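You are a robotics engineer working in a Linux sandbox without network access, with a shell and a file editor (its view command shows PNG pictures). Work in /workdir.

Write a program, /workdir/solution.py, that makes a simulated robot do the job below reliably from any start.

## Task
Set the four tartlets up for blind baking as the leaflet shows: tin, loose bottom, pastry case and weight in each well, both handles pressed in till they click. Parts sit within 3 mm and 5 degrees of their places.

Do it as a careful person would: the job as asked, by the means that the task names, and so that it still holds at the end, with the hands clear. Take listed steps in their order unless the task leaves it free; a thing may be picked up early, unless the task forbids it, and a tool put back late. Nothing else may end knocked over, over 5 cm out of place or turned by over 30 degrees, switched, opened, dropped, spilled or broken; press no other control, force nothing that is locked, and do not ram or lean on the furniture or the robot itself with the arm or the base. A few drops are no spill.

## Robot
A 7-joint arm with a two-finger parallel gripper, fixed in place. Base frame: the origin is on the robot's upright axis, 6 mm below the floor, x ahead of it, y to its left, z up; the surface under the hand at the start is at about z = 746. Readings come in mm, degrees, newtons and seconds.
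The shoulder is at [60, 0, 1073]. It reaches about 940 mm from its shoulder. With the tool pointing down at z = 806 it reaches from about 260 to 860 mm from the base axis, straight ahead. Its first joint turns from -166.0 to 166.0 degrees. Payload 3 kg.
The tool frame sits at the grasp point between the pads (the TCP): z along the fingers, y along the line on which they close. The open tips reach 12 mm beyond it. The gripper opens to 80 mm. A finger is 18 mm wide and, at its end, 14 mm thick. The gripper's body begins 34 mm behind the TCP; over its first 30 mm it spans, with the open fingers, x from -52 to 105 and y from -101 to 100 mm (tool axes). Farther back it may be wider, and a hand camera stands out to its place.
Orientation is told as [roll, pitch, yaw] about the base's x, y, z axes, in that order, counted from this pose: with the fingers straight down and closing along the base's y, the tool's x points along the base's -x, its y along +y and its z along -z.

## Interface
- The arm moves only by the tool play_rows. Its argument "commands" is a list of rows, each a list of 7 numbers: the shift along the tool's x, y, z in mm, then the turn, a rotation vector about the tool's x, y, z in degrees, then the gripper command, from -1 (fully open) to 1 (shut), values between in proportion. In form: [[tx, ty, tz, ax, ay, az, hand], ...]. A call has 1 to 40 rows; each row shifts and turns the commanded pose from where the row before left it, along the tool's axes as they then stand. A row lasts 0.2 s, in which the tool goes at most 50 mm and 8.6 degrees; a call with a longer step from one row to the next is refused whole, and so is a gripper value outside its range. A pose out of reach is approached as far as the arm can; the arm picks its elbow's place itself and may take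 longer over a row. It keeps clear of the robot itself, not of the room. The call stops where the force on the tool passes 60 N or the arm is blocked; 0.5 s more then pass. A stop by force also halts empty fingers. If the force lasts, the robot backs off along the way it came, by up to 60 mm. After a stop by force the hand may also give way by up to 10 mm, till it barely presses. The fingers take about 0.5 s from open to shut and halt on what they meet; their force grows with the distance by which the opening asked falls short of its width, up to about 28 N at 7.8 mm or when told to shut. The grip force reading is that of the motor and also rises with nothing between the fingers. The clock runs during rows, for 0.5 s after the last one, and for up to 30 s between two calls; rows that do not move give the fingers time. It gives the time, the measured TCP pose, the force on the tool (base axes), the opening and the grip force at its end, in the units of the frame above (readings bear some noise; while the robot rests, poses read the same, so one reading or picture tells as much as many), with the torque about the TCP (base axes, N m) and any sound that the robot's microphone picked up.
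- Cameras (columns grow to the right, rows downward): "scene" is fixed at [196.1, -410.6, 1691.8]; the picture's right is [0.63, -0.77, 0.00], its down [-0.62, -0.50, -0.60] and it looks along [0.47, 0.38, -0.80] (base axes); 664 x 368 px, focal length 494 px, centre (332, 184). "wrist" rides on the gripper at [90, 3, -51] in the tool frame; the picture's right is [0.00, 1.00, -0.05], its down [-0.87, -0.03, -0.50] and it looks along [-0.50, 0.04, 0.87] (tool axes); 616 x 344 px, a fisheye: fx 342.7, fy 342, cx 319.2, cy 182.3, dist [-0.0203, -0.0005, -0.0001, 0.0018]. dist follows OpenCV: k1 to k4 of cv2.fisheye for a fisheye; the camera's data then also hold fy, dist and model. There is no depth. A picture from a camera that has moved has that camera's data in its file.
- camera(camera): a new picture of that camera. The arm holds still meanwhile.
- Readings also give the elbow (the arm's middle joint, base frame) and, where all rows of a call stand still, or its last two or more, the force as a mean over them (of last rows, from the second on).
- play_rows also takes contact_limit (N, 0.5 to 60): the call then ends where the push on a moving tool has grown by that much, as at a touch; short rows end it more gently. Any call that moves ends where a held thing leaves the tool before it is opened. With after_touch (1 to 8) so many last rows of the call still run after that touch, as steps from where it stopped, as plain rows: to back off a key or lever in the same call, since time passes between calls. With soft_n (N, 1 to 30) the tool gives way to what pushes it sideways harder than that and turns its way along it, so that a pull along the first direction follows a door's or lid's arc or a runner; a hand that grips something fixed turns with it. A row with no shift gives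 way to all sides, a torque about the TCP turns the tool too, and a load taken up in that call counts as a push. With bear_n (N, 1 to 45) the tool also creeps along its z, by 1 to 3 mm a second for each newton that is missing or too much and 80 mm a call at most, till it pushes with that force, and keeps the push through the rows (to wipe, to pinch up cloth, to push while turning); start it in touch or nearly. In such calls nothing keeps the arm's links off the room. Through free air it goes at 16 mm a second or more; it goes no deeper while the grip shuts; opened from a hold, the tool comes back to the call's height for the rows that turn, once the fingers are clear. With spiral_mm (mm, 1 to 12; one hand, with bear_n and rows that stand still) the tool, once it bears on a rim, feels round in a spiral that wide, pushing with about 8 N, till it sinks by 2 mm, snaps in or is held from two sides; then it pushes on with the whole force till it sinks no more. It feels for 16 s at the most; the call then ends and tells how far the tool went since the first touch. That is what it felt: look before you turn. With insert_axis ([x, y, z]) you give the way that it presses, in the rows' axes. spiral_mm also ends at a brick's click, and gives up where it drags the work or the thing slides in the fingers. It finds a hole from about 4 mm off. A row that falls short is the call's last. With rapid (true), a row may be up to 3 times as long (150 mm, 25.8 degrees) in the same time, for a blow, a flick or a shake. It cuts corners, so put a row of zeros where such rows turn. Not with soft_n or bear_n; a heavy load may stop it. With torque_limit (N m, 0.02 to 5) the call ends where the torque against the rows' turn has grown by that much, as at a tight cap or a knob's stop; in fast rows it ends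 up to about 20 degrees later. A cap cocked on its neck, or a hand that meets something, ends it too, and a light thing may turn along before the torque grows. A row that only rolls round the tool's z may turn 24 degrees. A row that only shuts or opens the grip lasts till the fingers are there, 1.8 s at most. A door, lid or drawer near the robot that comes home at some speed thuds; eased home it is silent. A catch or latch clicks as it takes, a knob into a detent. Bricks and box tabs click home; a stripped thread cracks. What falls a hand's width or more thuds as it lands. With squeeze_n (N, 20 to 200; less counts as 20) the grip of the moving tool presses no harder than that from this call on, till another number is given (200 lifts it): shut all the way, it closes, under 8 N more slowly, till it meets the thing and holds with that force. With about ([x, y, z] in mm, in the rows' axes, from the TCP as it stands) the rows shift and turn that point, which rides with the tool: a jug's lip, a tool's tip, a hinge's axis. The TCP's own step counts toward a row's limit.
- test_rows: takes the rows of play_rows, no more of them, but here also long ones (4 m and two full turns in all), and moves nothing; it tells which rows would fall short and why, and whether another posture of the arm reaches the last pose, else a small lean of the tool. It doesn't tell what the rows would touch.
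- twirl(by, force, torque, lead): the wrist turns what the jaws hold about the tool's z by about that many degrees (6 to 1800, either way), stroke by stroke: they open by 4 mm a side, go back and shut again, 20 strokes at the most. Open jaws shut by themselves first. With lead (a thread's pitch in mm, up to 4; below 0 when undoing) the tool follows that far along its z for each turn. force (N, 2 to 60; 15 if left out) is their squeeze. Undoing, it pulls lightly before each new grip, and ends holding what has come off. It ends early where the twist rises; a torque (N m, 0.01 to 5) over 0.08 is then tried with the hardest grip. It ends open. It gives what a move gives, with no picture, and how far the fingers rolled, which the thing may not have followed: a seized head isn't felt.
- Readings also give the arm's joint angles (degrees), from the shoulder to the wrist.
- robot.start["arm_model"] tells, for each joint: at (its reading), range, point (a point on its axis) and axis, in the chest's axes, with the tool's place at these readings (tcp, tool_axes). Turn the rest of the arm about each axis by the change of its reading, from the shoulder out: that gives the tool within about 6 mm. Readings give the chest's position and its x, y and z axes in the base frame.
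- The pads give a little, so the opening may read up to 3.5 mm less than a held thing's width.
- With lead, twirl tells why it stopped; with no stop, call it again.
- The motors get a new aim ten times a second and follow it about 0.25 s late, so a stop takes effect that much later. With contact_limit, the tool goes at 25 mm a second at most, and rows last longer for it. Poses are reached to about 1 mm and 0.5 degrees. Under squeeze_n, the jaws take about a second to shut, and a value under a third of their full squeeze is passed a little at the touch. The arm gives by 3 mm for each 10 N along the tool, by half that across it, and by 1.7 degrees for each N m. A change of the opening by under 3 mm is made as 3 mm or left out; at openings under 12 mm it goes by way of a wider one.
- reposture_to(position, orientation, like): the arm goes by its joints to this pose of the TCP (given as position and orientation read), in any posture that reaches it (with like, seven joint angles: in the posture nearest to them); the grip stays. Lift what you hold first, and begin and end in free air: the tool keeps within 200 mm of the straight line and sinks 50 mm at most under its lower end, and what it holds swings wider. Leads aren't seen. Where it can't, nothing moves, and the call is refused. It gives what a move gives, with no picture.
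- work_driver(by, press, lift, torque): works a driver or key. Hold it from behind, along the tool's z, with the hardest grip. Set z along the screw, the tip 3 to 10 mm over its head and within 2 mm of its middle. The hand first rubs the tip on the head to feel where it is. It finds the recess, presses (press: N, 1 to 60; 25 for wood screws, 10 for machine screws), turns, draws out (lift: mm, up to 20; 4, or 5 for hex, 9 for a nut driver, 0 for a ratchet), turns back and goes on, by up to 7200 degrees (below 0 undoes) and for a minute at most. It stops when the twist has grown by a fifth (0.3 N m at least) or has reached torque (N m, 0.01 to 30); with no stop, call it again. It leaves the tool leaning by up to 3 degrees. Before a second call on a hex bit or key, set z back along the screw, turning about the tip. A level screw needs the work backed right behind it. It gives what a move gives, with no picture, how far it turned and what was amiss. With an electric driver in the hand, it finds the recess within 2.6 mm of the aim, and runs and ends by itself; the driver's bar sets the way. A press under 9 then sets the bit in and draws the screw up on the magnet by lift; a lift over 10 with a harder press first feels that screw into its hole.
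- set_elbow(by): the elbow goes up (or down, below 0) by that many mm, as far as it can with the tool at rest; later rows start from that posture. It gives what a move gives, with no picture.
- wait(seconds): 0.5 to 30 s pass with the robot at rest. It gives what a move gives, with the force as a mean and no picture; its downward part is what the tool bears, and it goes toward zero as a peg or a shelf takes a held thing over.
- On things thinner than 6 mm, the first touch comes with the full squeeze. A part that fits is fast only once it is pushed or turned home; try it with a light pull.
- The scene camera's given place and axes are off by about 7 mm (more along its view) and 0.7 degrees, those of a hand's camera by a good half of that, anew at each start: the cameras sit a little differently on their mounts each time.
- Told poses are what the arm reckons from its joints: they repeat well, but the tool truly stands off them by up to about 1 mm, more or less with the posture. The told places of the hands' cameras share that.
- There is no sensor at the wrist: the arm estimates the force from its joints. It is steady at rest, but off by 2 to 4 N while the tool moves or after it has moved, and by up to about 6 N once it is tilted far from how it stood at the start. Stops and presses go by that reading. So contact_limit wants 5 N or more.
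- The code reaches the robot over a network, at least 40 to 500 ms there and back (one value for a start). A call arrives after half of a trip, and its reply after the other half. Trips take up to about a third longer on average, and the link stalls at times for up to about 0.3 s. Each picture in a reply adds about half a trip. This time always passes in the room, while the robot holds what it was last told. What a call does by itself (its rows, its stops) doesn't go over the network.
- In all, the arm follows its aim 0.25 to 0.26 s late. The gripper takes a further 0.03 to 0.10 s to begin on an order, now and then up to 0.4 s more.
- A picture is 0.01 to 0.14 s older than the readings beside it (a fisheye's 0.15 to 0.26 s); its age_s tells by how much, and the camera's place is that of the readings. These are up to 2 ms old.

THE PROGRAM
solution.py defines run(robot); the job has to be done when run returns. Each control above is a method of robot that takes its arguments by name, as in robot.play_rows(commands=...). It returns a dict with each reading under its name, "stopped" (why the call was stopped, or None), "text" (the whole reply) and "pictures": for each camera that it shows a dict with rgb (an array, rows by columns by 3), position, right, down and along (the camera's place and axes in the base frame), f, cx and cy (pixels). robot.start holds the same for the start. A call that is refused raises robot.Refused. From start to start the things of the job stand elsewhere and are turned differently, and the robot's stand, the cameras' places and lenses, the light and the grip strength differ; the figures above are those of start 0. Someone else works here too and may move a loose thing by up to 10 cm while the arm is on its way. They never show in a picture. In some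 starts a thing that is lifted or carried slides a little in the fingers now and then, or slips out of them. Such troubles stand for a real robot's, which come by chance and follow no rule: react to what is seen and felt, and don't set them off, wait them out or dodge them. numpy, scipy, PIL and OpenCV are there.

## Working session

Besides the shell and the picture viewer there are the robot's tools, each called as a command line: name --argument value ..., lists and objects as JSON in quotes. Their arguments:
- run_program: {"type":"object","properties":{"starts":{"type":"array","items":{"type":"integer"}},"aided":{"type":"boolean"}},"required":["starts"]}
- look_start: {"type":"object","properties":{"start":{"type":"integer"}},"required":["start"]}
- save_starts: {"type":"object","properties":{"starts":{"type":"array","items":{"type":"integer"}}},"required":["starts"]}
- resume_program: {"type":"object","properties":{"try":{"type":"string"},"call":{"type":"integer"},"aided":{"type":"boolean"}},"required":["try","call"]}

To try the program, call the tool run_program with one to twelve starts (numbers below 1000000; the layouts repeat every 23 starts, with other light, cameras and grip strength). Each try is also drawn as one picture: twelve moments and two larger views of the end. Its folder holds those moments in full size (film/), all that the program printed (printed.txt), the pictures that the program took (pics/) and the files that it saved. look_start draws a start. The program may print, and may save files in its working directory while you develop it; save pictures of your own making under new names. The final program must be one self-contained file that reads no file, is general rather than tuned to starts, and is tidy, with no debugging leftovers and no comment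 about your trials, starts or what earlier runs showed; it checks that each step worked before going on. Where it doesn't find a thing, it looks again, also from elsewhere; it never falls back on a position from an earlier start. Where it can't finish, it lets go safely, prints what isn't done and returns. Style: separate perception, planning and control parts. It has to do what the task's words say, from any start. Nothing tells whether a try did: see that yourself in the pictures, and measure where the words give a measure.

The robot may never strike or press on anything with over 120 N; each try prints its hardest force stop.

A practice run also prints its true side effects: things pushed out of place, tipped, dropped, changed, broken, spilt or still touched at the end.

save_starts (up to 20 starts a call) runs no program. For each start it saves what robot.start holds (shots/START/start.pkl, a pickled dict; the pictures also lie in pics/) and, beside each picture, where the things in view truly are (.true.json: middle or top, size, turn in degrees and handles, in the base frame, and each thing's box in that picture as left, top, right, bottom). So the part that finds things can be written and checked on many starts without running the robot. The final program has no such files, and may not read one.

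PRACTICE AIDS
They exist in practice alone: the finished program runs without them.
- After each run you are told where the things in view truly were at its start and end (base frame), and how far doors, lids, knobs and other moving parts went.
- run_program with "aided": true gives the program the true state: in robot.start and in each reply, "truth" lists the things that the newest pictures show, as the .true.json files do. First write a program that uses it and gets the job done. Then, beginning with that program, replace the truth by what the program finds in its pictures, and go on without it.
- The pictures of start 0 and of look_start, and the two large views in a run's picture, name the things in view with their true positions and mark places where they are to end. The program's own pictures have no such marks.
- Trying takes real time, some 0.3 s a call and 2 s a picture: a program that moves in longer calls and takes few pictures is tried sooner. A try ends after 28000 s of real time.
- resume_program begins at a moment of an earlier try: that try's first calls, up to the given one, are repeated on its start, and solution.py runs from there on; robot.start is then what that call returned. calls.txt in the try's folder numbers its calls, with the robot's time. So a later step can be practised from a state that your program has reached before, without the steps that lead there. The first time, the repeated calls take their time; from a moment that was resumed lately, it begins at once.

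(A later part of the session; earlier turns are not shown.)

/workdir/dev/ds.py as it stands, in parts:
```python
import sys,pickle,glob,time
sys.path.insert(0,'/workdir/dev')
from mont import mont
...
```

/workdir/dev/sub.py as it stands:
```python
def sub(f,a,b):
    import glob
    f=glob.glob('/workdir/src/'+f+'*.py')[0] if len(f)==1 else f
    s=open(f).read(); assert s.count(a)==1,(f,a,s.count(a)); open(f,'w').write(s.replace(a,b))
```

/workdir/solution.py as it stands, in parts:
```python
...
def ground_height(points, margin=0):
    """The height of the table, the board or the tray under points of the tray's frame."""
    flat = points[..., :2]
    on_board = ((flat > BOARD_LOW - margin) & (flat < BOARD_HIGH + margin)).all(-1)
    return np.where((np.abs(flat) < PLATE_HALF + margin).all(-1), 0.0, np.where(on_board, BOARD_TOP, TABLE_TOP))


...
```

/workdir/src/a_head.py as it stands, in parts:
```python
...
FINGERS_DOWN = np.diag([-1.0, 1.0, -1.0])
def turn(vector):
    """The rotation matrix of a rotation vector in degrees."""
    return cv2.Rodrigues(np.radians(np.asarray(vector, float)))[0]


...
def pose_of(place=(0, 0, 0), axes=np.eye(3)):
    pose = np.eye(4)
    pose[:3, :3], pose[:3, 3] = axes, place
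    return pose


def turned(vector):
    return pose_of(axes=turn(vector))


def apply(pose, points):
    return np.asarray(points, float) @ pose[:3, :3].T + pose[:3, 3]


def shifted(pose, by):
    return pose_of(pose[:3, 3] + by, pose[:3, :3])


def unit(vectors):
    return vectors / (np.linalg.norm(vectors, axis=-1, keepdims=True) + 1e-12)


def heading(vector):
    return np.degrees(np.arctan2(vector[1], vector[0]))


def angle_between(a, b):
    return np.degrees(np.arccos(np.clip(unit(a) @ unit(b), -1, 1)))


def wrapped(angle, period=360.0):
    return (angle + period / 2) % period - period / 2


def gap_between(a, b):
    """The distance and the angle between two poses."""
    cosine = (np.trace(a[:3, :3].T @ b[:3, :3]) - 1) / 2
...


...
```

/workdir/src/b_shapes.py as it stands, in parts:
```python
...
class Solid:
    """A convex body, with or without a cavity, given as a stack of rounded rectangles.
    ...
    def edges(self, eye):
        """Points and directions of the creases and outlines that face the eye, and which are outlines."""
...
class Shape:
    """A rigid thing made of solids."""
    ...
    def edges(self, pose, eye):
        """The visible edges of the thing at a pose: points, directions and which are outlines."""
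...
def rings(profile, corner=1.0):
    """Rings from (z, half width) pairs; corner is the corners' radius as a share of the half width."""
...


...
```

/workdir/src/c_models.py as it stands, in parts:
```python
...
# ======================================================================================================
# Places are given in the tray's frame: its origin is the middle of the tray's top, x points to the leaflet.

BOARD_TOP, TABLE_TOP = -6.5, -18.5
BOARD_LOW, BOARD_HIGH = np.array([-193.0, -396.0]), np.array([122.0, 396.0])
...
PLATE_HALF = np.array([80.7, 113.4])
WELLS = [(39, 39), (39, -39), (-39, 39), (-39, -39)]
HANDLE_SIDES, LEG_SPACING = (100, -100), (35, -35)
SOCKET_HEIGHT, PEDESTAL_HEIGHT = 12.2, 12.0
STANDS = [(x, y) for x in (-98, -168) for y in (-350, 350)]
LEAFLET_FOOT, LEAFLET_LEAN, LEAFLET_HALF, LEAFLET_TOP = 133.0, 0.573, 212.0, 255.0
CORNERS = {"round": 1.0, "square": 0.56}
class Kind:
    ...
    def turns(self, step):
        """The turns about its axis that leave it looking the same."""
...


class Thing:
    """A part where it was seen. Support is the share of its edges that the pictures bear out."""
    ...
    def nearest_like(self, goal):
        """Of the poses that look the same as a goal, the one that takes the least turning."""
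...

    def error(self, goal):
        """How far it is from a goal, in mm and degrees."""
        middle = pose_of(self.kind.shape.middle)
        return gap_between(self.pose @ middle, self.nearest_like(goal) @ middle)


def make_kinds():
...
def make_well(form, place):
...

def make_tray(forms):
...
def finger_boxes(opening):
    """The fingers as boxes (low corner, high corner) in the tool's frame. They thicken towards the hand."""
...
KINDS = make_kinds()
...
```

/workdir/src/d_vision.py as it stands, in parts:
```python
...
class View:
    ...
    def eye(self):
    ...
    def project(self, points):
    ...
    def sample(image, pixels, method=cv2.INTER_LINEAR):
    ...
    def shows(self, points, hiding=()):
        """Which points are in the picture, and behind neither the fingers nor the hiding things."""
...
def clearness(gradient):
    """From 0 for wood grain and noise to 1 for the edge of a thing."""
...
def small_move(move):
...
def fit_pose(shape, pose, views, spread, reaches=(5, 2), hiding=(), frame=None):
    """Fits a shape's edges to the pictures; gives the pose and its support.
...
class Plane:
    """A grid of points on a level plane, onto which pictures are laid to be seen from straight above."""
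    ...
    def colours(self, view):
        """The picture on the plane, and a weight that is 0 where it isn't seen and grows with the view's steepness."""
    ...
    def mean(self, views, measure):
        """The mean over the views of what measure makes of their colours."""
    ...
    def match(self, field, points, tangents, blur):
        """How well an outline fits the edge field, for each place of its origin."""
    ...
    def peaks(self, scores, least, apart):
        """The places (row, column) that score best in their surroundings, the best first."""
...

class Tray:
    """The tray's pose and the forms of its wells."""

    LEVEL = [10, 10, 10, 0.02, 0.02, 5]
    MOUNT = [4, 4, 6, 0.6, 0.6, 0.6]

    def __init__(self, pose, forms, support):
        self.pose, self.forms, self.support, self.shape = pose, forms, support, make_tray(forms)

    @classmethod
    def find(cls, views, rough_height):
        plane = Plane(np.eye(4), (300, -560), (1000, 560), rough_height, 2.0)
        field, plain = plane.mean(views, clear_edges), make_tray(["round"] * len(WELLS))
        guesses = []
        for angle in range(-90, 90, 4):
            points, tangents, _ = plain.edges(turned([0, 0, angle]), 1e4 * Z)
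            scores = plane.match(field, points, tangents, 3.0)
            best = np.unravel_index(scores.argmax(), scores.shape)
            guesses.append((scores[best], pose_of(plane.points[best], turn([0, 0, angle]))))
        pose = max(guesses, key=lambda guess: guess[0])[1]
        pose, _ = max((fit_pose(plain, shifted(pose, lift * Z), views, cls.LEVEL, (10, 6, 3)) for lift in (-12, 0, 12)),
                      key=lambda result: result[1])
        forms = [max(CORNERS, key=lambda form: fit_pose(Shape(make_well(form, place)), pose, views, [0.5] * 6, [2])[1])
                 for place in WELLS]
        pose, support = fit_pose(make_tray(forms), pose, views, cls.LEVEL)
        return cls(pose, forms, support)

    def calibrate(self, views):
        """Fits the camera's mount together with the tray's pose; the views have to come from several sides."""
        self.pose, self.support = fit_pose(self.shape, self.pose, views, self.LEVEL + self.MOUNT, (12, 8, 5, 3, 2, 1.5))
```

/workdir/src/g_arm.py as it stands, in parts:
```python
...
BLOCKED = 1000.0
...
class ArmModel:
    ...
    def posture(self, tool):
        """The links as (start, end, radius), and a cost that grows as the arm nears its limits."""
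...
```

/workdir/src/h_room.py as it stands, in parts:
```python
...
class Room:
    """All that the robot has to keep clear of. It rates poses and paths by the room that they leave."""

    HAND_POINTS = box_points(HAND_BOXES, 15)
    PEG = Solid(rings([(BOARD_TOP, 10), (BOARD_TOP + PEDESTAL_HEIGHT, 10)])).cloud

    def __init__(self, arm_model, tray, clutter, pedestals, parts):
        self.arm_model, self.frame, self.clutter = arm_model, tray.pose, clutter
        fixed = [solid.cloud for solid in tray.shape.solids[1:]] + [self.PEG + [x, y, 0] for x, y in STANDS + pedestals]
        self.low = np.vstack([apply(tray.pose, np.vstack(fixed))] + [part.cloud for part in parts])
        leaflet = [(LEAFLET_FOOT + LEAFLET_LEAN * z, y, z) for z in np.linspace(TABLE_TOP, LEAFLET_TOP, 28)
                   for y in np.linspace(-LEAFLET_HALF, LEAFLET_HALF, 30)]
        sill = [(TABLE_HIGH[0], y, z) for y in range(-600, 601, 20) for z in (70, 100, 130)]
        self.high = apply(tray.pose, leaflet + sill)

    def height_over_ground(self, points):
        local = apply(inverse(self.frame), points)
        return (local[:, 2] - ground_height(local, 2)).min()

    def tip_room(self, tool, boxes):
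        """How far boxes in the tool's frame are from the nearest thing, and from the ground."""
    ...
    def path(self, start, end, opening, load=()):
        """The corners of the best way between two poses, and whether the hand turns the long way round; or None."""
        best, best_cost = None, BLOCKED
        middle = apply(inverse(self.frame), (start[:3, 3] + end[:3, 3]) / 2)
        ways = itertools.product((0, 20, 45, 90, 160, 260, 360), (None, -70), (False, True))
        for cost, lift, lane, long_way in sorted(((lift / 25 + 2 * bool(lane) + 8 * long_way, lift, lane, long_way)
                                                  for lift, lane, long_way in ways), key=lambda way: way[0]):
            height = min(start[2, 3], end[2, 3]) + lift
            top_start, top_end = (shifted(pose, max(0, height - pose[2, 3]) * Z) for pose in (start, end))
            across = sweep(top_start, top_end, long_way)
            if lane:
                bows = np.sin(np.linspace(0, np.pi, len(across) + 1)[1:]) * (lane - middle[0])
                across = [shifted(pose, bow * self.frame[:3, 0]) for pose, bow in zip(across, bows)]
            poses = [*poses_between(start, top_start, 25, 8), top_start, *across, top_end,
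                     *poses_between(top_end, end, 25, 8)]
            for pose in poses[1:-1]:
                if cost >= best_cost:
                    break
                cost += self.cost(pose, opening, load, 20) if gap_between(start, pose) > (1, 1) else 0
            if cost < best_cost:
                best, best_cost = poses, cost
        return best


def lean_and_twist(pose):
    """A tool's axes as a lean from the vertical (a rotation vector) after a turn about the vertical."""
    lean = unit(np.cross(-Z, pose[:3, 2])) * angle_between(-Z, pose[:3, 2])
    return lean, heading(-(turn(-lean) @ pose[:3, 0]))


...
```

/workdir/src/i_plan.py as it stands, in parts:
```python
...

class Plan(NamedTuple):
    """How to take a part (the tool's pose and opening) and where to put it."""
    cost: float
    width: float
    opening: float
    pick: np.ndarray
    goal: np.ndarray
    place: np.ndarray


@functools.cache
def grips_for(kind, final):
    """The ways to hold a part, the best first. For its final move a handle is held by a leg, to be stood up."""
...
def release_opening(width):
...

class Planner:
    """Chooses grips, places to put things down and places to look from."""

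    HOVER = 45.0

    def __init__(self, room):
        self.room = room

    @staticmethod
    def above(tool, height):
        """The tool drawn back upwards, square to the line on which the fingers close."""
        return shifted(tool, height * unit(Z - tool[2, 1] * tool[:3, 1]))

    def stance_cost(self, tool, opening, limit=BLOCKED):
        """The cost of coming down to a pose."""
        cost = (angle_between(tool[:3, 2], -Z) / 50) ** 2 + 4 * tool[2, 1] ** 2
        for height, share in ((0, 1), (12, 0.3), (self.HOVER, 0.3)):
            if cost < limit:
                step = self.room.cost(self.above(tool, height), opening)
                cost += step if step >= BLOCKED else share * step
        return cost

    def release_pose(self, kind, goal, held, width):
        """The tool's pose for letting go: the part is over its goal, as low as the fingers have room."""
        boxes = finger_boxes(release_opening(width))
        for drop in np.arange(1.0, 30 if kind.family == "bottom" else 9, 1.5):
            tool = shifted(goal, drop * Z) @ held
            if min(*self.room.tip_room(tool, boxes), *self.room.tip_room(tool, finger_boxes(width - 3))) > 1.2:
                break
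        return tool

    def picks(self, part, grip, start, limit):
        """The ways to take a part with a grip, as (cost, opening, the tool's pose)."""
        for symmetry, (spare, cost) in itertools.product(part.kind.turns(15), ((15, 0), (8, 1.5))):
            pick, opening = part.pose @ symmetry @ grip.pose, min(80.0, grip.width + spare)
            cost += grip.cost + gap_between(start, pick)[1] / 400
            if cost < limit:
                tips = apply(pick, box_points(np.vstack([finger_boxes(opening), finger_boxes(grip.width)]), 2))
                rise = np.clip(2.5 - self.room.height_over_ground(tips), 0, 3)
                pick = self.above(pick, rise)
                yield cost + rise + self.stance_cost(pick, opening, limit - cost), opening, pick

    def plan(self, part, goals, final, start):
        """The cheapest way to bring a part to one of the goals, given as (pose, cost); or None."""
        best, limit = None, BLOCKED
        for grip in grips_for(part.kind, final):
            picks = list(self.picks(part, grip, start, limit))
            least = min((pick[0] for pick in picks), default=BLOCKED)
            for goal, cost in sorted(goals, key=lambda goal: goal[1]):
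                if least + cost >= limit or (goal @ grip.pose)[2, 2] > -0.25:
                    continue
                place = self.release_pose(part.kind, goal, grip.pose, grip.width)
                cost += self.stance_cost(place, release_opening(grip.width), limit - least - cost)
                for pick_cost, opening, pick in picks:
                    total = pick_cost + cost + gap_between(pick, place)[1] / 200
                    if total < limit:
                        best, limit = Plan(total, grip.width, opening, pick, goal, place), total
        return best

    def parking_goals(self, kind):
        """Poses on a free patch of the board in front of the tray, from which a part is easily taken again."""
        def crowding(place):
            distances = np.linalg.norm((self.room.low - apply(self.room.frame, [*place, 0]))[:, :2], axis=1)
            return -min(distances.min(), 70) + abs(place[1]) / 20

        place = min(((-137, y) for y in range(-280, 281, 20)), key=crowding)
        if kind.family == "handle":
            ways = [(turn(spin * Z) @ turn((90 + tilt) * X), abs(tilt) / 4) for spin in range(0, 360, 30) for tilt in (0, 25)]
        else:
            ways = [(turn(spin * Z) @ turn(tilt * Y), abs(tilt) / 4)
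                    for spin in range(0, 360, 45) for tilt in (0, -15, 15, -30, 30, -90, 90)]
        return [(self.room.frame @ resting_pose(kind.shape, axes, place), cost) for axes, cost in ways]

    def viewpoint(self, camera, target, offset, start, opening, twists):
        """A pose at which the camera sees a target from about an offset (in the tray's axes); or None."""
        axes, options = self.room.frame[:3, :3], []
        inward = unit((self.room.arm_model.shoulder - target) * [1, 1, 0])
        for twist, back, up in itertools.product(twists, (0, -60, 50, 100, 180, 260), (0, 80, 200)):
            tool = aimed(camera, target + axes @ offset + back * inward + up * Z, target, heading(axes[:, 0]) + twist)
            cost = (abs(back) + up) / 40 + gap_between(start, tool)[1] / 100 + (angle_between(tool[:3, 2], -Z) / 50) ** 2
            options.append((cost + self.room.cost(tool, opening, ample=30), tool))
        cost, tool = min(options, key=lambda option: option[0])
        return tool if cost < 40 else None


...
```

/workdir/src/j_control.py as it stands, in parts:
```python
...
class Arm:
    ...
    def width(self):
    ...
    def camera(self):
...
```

```bash
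cd /workdir && cp -r src src_v1 && cat > /tmp/edit1.py <<'E'
import sys; sys.path.insert(0,'/workdir/dev')
from sub import sub
import re
# ---- geometry
sub('a','''def wrapped(angle, period=360.0):''','''def swing(a, b):
    """The rotation vector that turns one direction onto another by the shortest way."""
    return unit(np.cross(a, b)) * angle_between(a, b)


def level_distance(a, b):
    return np.linalg.norm(np.subtract(a, b)[..., :2], axis=-1)


def wrapped(angle, period=360.0):''')
sub('c','''# Places are given in the tray's frame: its origin is the middle of the tray's top, x points to the leaflet.
''','''# The tray's frame has its origin in the middle of the tray's top, with x pointing to the leaflet.
# The board's frame is that of the tray where it stands at first.
''')
sub('c','''    def error(self, goal):
        """How far it is from a goal, in mm and degrees."""
        middle = pose_of(self.kind.shape.middle)
        return gap_between(self.pose @ middle, self.nearest_like(goal) @ middle)
''','''    def is_at(self, goal, distance, angle):
        middle = pose_of(self.kind.shape.middle)
        return (np.linalg.norm(self.middle - apply(goal, self.kind.shape.middle)) < distance
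                and gap_between(self.pose @ middle, self.nearest_like(goal) @ middle)[1] < angle)


class Slot(NamedTuple):
    """Where on the tray a part belongs."""
    kind: Kind
    place: tuple
''')
sub('c','''        middle = pose_of(self.kind.shape.middle)
        return (np.linalg.norm(self.middle - apply(goal, self.kind.shape.middle)) < distance
                and gap_between(self.pose @ middle, self.nearest_like(goal) @ middle)[1] < angle)
''','''        return (np.linalg.norm(self.middle - apply(goal, self.kind.shape.middle)) < distance
                and gap_between(self.pose, self.nearest_like(goal))[1] < angle)
''')
# ---- tray
s=open('/workdir/src/d_vision.py').read()
s=s[:s.index('class Tray:')]+'''class Tray:
    """The tray with its slots, and the ground round it."""

    LEVEL, SLIDING = [10, 10, 10, 0.02, 0.02, 5], [3, 3, 0.02, 0.02, 0.02, 2]
    MOUNT = [4, 4, 6, 0.6, 0.6, 0.6]
    LEAST_SUPPORT = 0.3

    def __init__(self, pose, forms, support):
        self.pose, self.board, self.forms, self.support, self.shape = pose, pose, forms, support, make_tray(forms)
        places = [*zip(forms, WELLS), *(("", (0, y)) for y in HANDLE_SIDES)]
        self.slots = [Slot(kind, place) for kind in KINDS for form, place in places if form == kind.form]

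    @classmethod
    def find(cls, views, rough_height):
        plane = Plane(np.eye(4), (300, -560), (1000, 560), rough_height, 2.0)
        field, plain = plane.mean(views, clear_edges), make_tray(["round"] * len(WELLS))
        guesses = []
        for angle in range(-90, 90, 4):
            points, tangents, _ = plain.edges(turned([0, 0, angle]), 1e4 * Z)
            scores = plane.match(field, points, tangents, 3.0)
            best = np.unravel_index(scores.argmax(), scores.shape)
            guesses.append((scores[best], pose_of(plane.points[best], turn([0, 0, angle]))))
        pose = max(guesses, key=lambda guess: guess[0])[1]
        pose, _ = max((fit_pose(plain, shifted(pose, lift * Z), views, cls.LEVEL, (10, 6, 3)) for lift in (-12, 0, 12)),
                      key=lambda result: result[1])
        forms = [max(CORNERS, key=lambda form: fit_pose(Shape(make_well(form, place)), pose, views, [0.5] * 6, [2])[1])
                 for place in WELLS]
        pose, support = fit_pose(make_tray(forms), pose, views, cls.LEVEL)
        return cls(pose, forms, support)

    def calibrate(self, views):
        """Fits the camera's mount together with the tray's pose; the views have to come from several sides."""
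        self.pose, self.support = fit_pose(self.shape, self.pose, views, self.LEVEL + self.MOUNT, (12, 8, 5, 3, 2, 1.5))
        self.board = self.pose

    def seat(self, slot):
        return self.pose @ pose_of([*slot.place, slot.kind.seat])

    def is_under(self, points, margin=0):
        return (np.abs(apply(inverse(self.pose), points)[..., :2]) < PLATE_HALF + margin).all(-1)

    def ground(self, points, margin=0):
        """The height of the table, the board or the tray under points."""
        flat = apply(inverse(self.board), points)[..., :2]
        on_board = ((flat > BOARD_LOW - margin) & (flat < BOARD_HIGH + margin)).all(-1)
        return self.board[2, 3] + np.where(self.is_under(points, margin), 0, np.where(on_board, BOARD_TOP, TABLE_TOP))

    def resting_pose(self, shape, axes, point, lift=0.0):
        """The pose of a shape that has its middle over a point and just touches the ground."""
        pose = pose_of(point - axes @ shape.middle, axes)
        cloud = apply(pose, shape.cloud)
        return shifted(pose, ((self.ground(cloud) - cloud[:, 2]).max() + lift) * Z)
'''
open('/workdir/src/d_vision.py','w').write(s)
sub('h','''        self.arm_model, self.frame, self.clutter = arm_model, tray.pose, clutter
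        fixed = [solid.cloud for solid in tray.shape.solids[1:]] + [self.PEG + [x, y, 0] for x, y in STANDS + pedestals]
        self.low = np.vstack([apply(tray.pose, np.vstack(fixed))] + [part.cloud for part in parts])
''','''        self.arm_model, self.tray, self.clutter = arm_model, tray, clutter
        pegs = [*pedestals, *apply(tray.board, [(x, y, BOARD_TOP + PEDESTAL_HEIGHT) for x, y in STANDS])]
        self.low = np.vstack([apply(tray.pose, solid.cloud) for solid in tray.shape.solids[1:]]
                             + [self.PEG + top for top in pegs] + [part.cloud for part in parts])
''')
sub('h','PEG = Solid(rings([(BOARD_TOP, 10), (BOARD_TOP + PEDESTAL_HEIGHT, 10)])).cloud','PEG = Solid(rings([(-PEDESTAL_HEIGHT, 10), (0, 10)])).cloud')
sub('h','apply(tray.pose, leaflet + sill)','apply(tray.board, leaflet + sill)')
sub('h','''        local = apply(inverse(self.frame), points)
        return (local[:, 2] - ground_height(local, 2)).min()''','''        return (points[:, 2] - self.tray.ground(points, 2)).min()''')
sub('h','apply(inverse(self.frame), (start','apply(inverse(self.tray.board), (start')
sub('h','bow * self.frame[:3, 0]','bow * self.tray.board[:3, 0]')
sub('h','lean = unit(np.cross(-Z, pose[:3, 2])) * angle_between(-Z, pose[:3, 2])','lean = swing(-Z, pose[:3, 2])')
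E
python3 /tmp/edit1.py
cat > src/e_finder.py <<'E'


class Finder:
    """Finds parts by their edges, and tells their sorts apart by their looks and shapes."""

    # Bounds on redness and yellowness (against the tray's grey), brightness and the edges within a part's face.
    LOOKS = {"tin": [(-1, 0.3), (-1, 0.22), (0, 0.8), (0, 1)],
             "bottom": [(-1, 0.35), (-1, 0.22), (0.7, 9), (0, 0.15)],
             "case": [(-1, 0.5), (0.22, 9), (0.5, 9), (0, 1)],
             "weight": [(-1, 0.3), (-1, 0.18), (0.85, 9), (0.08, 1)],
             "handle": [(0.5, 9), (-9, 9), (0, 9), (0, 1)]}
    USUAL_SUPPORT = {"tin": 0.52, "bottom": 0.8, "case": 0.52, "weight": 0.58, "handle": 0.58}
    LEAST_SUPPORT, GOOD_SUPPORT = 0.55, 0.8

    def __init__(self, tray, views):
        self.tray = tray
        points = apply(tray.pose, [(x, y, 0) for x in range(-70, 71, 10) for y in range(-90, 91, 10)])
        grey = np.median(np.vstack([view.sample(view.colours, view.project(points[view.shows(points)]))
                                    for view in views]), 0)
        self.grey = grey / grey.mean()

    @staticmethod
    def best_views(views, point, count):
        """The views that show a point from nearest and steepest."""
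        ring = point + 20 * np.array([X, Y, -X, -Y])
        views = [view for view in views if view.shows(ring).sum() >= 3]
        return sorted(views, key=lambda view: np.square(view.eye - point).sum() / (view.eye - point)[2])[:count]

    def looks(self, thing, views, hiding=()):
        body, found = thing.kind.shape.solids[0], []
        samples = [apply(thing.pose, np.vstack([body.middle + s * (body.cloud[::step] - body.middle) for s in shares]))
                   for shares, step in (([0.85], 2), ([0.2, 0.4, 0.6], 3))]
        for view in views:
            wide, inner = (view.project(points[view.shows(points, hiding)]) for points in samples)
            if min(len(wide), len(inner)) > 10:
                red, green, blue = np.median(view.sample(view.colours, wide), 0) / self.grey + 1
                found.append([np.log(red / green), np.log(green / blue), (red + green + blue) / 3 / view.brightness,
                              clearness(np.linalg.norm(view.sample(view.edges, inner), axis=1)).mean()])
        return np.median(found, 0) if found else np.full(4, np.nan)

    def looks_right(self, thing, views, hiding=()):
        return all(low <= value <= high
                   for value, (low, high) in zip(self.looks(thing, views, hiding), self.LOOKS[thing.kind.family]))

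    def spots(self, views, low, high, height):
        """Points at about a height where a ring of edges or a red bar lies, each with the bar's heading."""
        plane = Plane(self.tray.board, low, high, height, 2.0)
        open_ground = (plane.local[..., 0] < LEAFLET_FOOT) | (np.abs(plane.local[..., 1]) > LEAFLET_HALF + 10)
        field = plane.mean(views, clear_edges)
        outward = np.array([turn([0, 0, angle]) @ X for angle in range(0, 360, 4)])
        scores = open_ground * np.max([plane.match(field, radius * outward, np.cross(Z, outward), 3.5)
                                       for radius in (20, 25)], 0)
        found = [(plane.points[place], None) for place in plane.peaks(scores, 0.15, 20)]
        redness = plane.mean(views, lambda colours: np.log((colours[..., 0] + 1) / (colours[..., 1] + 1)))[..., 0]
        blobs, count = ndimage.label(open_ground & (redness > 0.55 + np.log(self.grey[0] / self.grey[1])))
        for points in (plane.points[blobs == label] for label in range(1, count + 1)):
            if 300 < len(points) * plane.cell ** 2 < 4000:
                found.append((points.mean(0), heading(np.linalg.eigh(np.cov(points[:, :2].T))[1][:, 1])))
        return found

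    def guesses(self, kind, point, bar_heading, any_way):
        """Ways in which a part may lie at a spot, as (pose, whether it is level, a bonus for being likely)."""
        tray = self.tray
        for seat in (tray.seat(slot) for slot in tray.slots if slot.kind is kind):
            if level_distance(seat[:3, 3], point) < 25:
                yield from ((seat, True, 0.06), (seat, False, 0))
        if kind.family == "handle":
            for roll, slide in itertools.product(range(0, 360, 45 if any_way else 90), (-4, 0, 4)):
                axes = turn([0, 0, bar_heading]) @ turn([roll, 0, 0])
                offset = kind.shape.middle - kind.shape.solids[0].middle + slide * X
                for level, lift in [(False, 0)] + [(True, 0)] * (roll % 90 == 0) + [(False, 18)] * any_way:
                    yield tray.resting_pose(kind.shape, axes, point + axes @ offset, lift), level, 0.06 * level
            return
        place = apply(inverse(tray.board), point)[:2]
        inward = tray.board[:3, :2] @ (np.clip(place, BOARD_LOW + 25, BOARD_HIGH - 25) - place)
        ways = [(0 * X, 0, True, 0.06)] + [(25 * unit(np.cross(inward, Z)), 0, False, 0)] * bool(inward.any())
        ways += [(0 * X, PEDESTAL_HEIGHT, True, 0.06)] * (kind.family == "bottom")
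        if any_way:
            ways += [(180 * X, 0, True, -0.06)] + [(0 * X, lift, False, 0) for lift in (0, 10, 20)]
            ways += [(tilt * turn([0, 0, angle]) @ X, lift, False, -tilt / 1000)
                     for tilt, lift in ((25, 0), (25, 12), (65, 0), (110, 0), (150, 0)) for angle in range(0, 360, 45)]
        for (tilt, lift, level, bonus), angle in itertools.product(ways, range(0, kind.period or 1, 30)):
            if kind.family != "bottom" or np.linalg.norm(tilt) < 90:
                yield tray.resting_pose(kind.shape, turn(tilt) @ turn([0, 0, angle]), point, lift), level, bonus

    def identify(self, spot, views, kinds, any_way):
        """The part that explains a spot best, or None."""
        point, bar_heading = spot
        views = self.best_views(views, point, 4)
        tries = []
        for kind in (kind for kind in kinds if views and (kind.family == "handle") == (bar_heading is not None)):
            for pose, level, bonus in self.guesses(kind, point, bar_heading, any_way):
                spread = self.spread(pose, level)
                thing = self.fit(Thing(kind, pose), views[:3], spread, (8, 4))
                if thing.support > 0.25 and self.looks_right(thing, views):
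                    tries.append((thing, spread, bonus))
        tries = [(self.fit(thing, views, spread, (4, 3, 2)), bonus)
                 for thing, spread, bonus in sorted(tries, key=lambda entry: -entry[0].support - entry[2])[:5]]
        tries = [(thing.support + bonus, thing) for thing, bonus in tries
                 if thing.support > self.LEAST_SUPPORT and self.looks_right(thing, views) and self.depth(thing) < 5]
        return max(tries, key=lambda entry: entry[0])[1] if tries else None

    def find(self, views, kinds, area, known=(), any_way=False):
        """The parts of some kinds within a rectangle of the board's frame, apart from those that are known."""
        found, kept = [], []
        for spot in (spot for height in ((2, 20, 42) if any_way else (2,)) for spot in self.spots(views, *area, height)):
            taken = [thing.middle for thing in known if (thing.kind.family == "handle") == (spot[1] is not None)]
            if all(level_distance(spot[0], middle) > 25 for middle in taken):
                found.append(self.identify(spot, views, kinds, any_way))
        for thing in sorted(filter(None, found), key=lambda thing: -thing.support):
            if all(np.linalg.norm(thing.middle - other.middle) > 25 for other in kept):
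                kept.append(thing)
        return kept

    def fit(self, thing, views, spread, reaches, **options):
        pose, support = fit_pose(thing.kind.shape, thing.pose, views, spread, reaches, **options)
        return Thing(thing.kind, pose, support / self.USUAL_SUPPORT[thing.kind.family])

    def refit(self, thing, views, others):
        """A part as new views show it near its last pose, or None. It is taken to be level unless it clearly isn't."""
        kind, cloud = thing.kind, thing.cloud
        hiding = [other for other in others if level_distance(other.middle, thing.middle) < 90]
        up = max((*thing.pose[:3, :3].T, *-thing.pose[:3, :3].T), key=lambda axis: axis[2])
        axes = turn(swing(up, Z)) @ thing.pose[:3, :3]
        pose, doubt = pose_of(thing.middle - axes @ kind.shape.middle, axes), 0.1
        if np.ptp(self.tray.ground(cloud)) == 0 and not self.tray.is_under(thing.middle) and self.depth(thing) > -5:
            pose, doubt = self.tray.resting_pose(kind.shape, axes, thing.middle), 0.3
        level = self.fit(Thing(kind, pose), views, self.spread(pose, True), (4, 2, 1.5), hiding=hiding)
        free = [self.fit(thing, views, self.spread(pose, False), reaches, hiding=hiding)
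                for reaches in ((4, 2, 1.5), (7, 4, 2, 1.5))]
        best = max(level, *free, key=lambda fit: fit.support + doubt * (fit is level))
        known_by_shape = best.support > self.GOOD_SUPPORT and self.tray.is_under(best.middle)
        if known_by_shape or (best.support > self.LEAST_SUPPORT and self.looks_right(best, views, hiding)):
            return best
        return None

    def in_hand(self, thing, view, squeeze):
        """A held part as a view shows it, or None. It may have slid, and is squeezed to a share of its width."""
        held = inverse(view.tool) @ thing.pose
        strain = inverse(held) @ np.diag([squeeze ** -0.2, squeeze, 1, 1]) @ held

        def fit(slide, spread):
            start = Thing(thing.kind, view.tool @ small_move(slide) @ held @ strain)
            return self.fit(start, [view], spread, (4, 2, 1), frame=view.tool)

        unturned = fit(np.zeros(6), [2, 0.5, 2, 3, 0.3, 4])
        slides = itertools.product((0, -5, 5), [0], (0, 5), [0], (0, -15, 15), [0])
        slides = [*slides, *np.diag([10, 0, -5, 0, 35, 20]), *np.diag([-10, 0, 10, 0, -35, -20])]
        best = max(unturned, *(fit(slide, [3, 0.5, 3, 3, 10, 10]) for slide in np.unique(slides, axis=0)),
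                   key=lambda found: found.support + 0.1 * (found is unturned))
        return Thing(thing.kind, best.pose @ inverse(strain), best.support) if best.support > 0.5 else None

    def depth(self, thing):
        """How deep a part would lie in the ground."""
        cloud = thing.cloud
        return np.percentile(self.tray.ground(cloud) - cloud[:, 2], 95)

    @staticmethod
    def spread(pose, level):
        """How free a fit is along and about a part's own axes; a level part keeps its height and its tilt."""
        upright = np.abs(pose[2, :3]) > 0.9
        return [*np.where(upright, 0.5, 6), *np.where(upright, 20, 0.05)] if level else [6, 6, 6, 20, 20, 20]
E
python3 - <<'E'
s=open('/workdir/src/i_plan.py').read()
head=s[:s.index('class Plan(')]+'''class Plan(NamedTuple):
    """How to take a part: its width, the hand's opening and the tool's pose. The cost includes putting it down."""
    cost: float
    width: float
    opening: float
    pick: np.ndarray


'''+s[s.index('@functools.cache'):s.index('class Planner:')]
body='''class Planner:
    """Chooses grips, places to put things down and places to look from. Goals are given as (pose, cost)."""

    HOVER = 45.0

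    def __init__(self, room):
        self.room = room

    @staticmethod
    def above(tool, height):
        """The tool drawn back upwards, square to the line on which the fingers close."""
        return shifted(tool, height * unit(Z - tool[2, 1] * tool[:3, 1]))

    def stance_cost(self, tool, opening, limit=BLOCKED):
        """The cost of coming down to a pose."""
        cost = (angle_between(tool[:3, 2], -Z) / 50) ** 2 + 4 * tool[2, 1] ** 2
        for height, share in ((0, 1), (12, 0.3), (self.HOVER, 0.3)):
            if cost < limit:
                step = self.room.cost(self.above(tool, height), opening)
                cost += step if step >= BLOCKED else share * step
        return cost

    def least_rise(self, tool, openings, rises, room):
        """The first of some heights over a pose at which the fingers have room to open and close, or None."""
        if tool[2, 2] > -0.25 or self.room.arm_model.posture(tool)[1] >= BLOCKED:
            return None
        boxes = np.vstack([finger_boxes(opening) for opening in openings])
        return next((rise for rise in rises if min(self.room.tip_room(self.above(tool, rise), boxes)) > room), None)

    def picks(self, part, grip, start, failed, limit):
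        """The ways to take a part with a grip, as (cost, opening, the tool's pose). Failed poses are avoided."""
        for symmetry, (spare, cost) in itertools.product(part.kind.turns(15), ((15, 0), (8, 1.5), (4.5, 5))):
            pick, opening = part.pose @ symmetry @ grip.pose, min(80.0, grip.width + spare)
            cost += grip.cost + gap_between(start, pick)[1] / 400
            cost += 8 * sum(max(gap_between(pick, pose)) < 12 for pose in failed)
            rises = (0, 1, 2.5, 4) if cost < limit else ()
            if rises and (rise := self.least_rise(pick, (opening, grip.width), rises, 0.6)) is not None:
                pick = self.above(pick, rise)
                yield cost + 1.5 * rise + self.stance_cost(pick, opening, limit - cost), opening, pick

    def places(self, kind, grip, goals, limit=BLOCKED):
        """The ways to let a part go as low over a goal as the fingers have room, as (cost, goal, the tool's pose)."""
        opening, drops = release_opening(grip.width), np.arange(1.0, 30 if kind.family == "bottom" else 9, 1.5)
        for goal, cost in sorted(goals, key=lambda goal: goal[1]):
            if cost < limit and (drop := self.least_rise(goal @ grip.pose, (opening, grip.width - 3), drops, 1.2)):
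                tool = self.above(goal @ grip.pose, drop)
                cost += self.stance_cost(tool, opening, limit - cost)
                if cost < limit:
                    limit = min(limit, cost + 2)
                    yield cost, goal, tool

    def plan(self, part, goals, final, start, failed=()):
        """The cheapest way to bring a part to one of the goals, or None."""
        best, limit = None, BLOCKED
        for grip in grips_for(part.kind, final):
            picks = list(self.picks(part, grip, start, failed, limit))
            places = self.places(part.kind, grip, goals, limit - min((pick[0] for pick in picks), default=BLOCKED))
            for (place_cost, _, place), (pick_cost, opening, pick) in itertools.product(places, picks):
                cost = pick_cost + place_cost + gap_between(pick, place)[1] / 200
                if cost < limit:
                    best, limit = Plan(cost, grip.width, opening, pick), cost
        return best

    def parking_goals(self, kind, pedestals):
        """Where to put a part so that it is easily taken again: on one of the pedestals, or on a free patch of board."""
        def crowding(point):
            return -min(level_distance(self.room.low, point).min(), 70) + level_distance(point, tray.pose[:3, 3]) / 12

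        tray = self.room.tray
        if kind.family == "bottom":
            return [(pose_of(top, turn(spin * Z)), 0) for top in pedestals for spin in range(0, 360, 30)]
        point = min(apply(tray.board, [(-137, y, 0) for y in range(-280, 281, 20)]), key=crowding)
        if kind.family == "handle":
            ways = [(turn(spin * Z) @ turn((90 + tilt) * X) @ turn(flip * Z), abs(tilt) / 4)
                    for spin in range(0, 360, 30) for tilt in (0, 25) for flip in (0, 180)]
        else:
            ways = [(turn(spin * Z) @ turn(tilt * Y), abs(tilt) / 4)
                    for spin in range(0, 360, 45) for tilt in (0, -15, 15, -30, 30, -90, 90)]
        return [(tray.resting_pose(kind.shape, tray.board[:3, :3] @ axes, point), cost) for axes, cost in ways]

    def viewpoint(self, camera, target, offset, start, opening, twists):
        """A pose at which the camera sees a target from about an offset (in the board's axes); or None."""
        axes, options = self.room.tray.board[:3, :3], []
        inward = unit((self.room.arm_model.shoulder - target) * [1, 1, 0])
        for twist, back, up in itertools.product(twists, (0, -60, 50, 100, 180, 260), (0, 80, 200)):
            tool = aimed(camera, target + axes @ offset + back * inward + up * Z, target, heading(axes[:, 0]) + twist)
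            cost = (abs(back) + up) / 40 + gap_between(start, tool)[1] / 100 + (angle_between(tool[:3, 2], -Z) / 50) ** 2
            options.append((cost + self.room.cost(tool, opening, ample=30), tool))
        cost, tool = min(options, key=lambda option: option[0])
        return tool if cost < 40 else None


def aimed(camera, eye, target, twist=0):
    """The tool's pose that puts the camera (its pose in the tool's frame) at eye, with a target clear of the fingers."""
    axes = turn(twist * Z) @ FINGERS_DOWN
    axes = turn(swing(axes @ camera[:3, :3] @ [0, -0.08, 1], np.subtract(target, eye))) @ axes
    return pose_of(eye - axes @ camera[:3, 3], axes)
'''
open('/workdir/src/i_plan.py','w').write(head+body)
E
```

```text
(no output)
```

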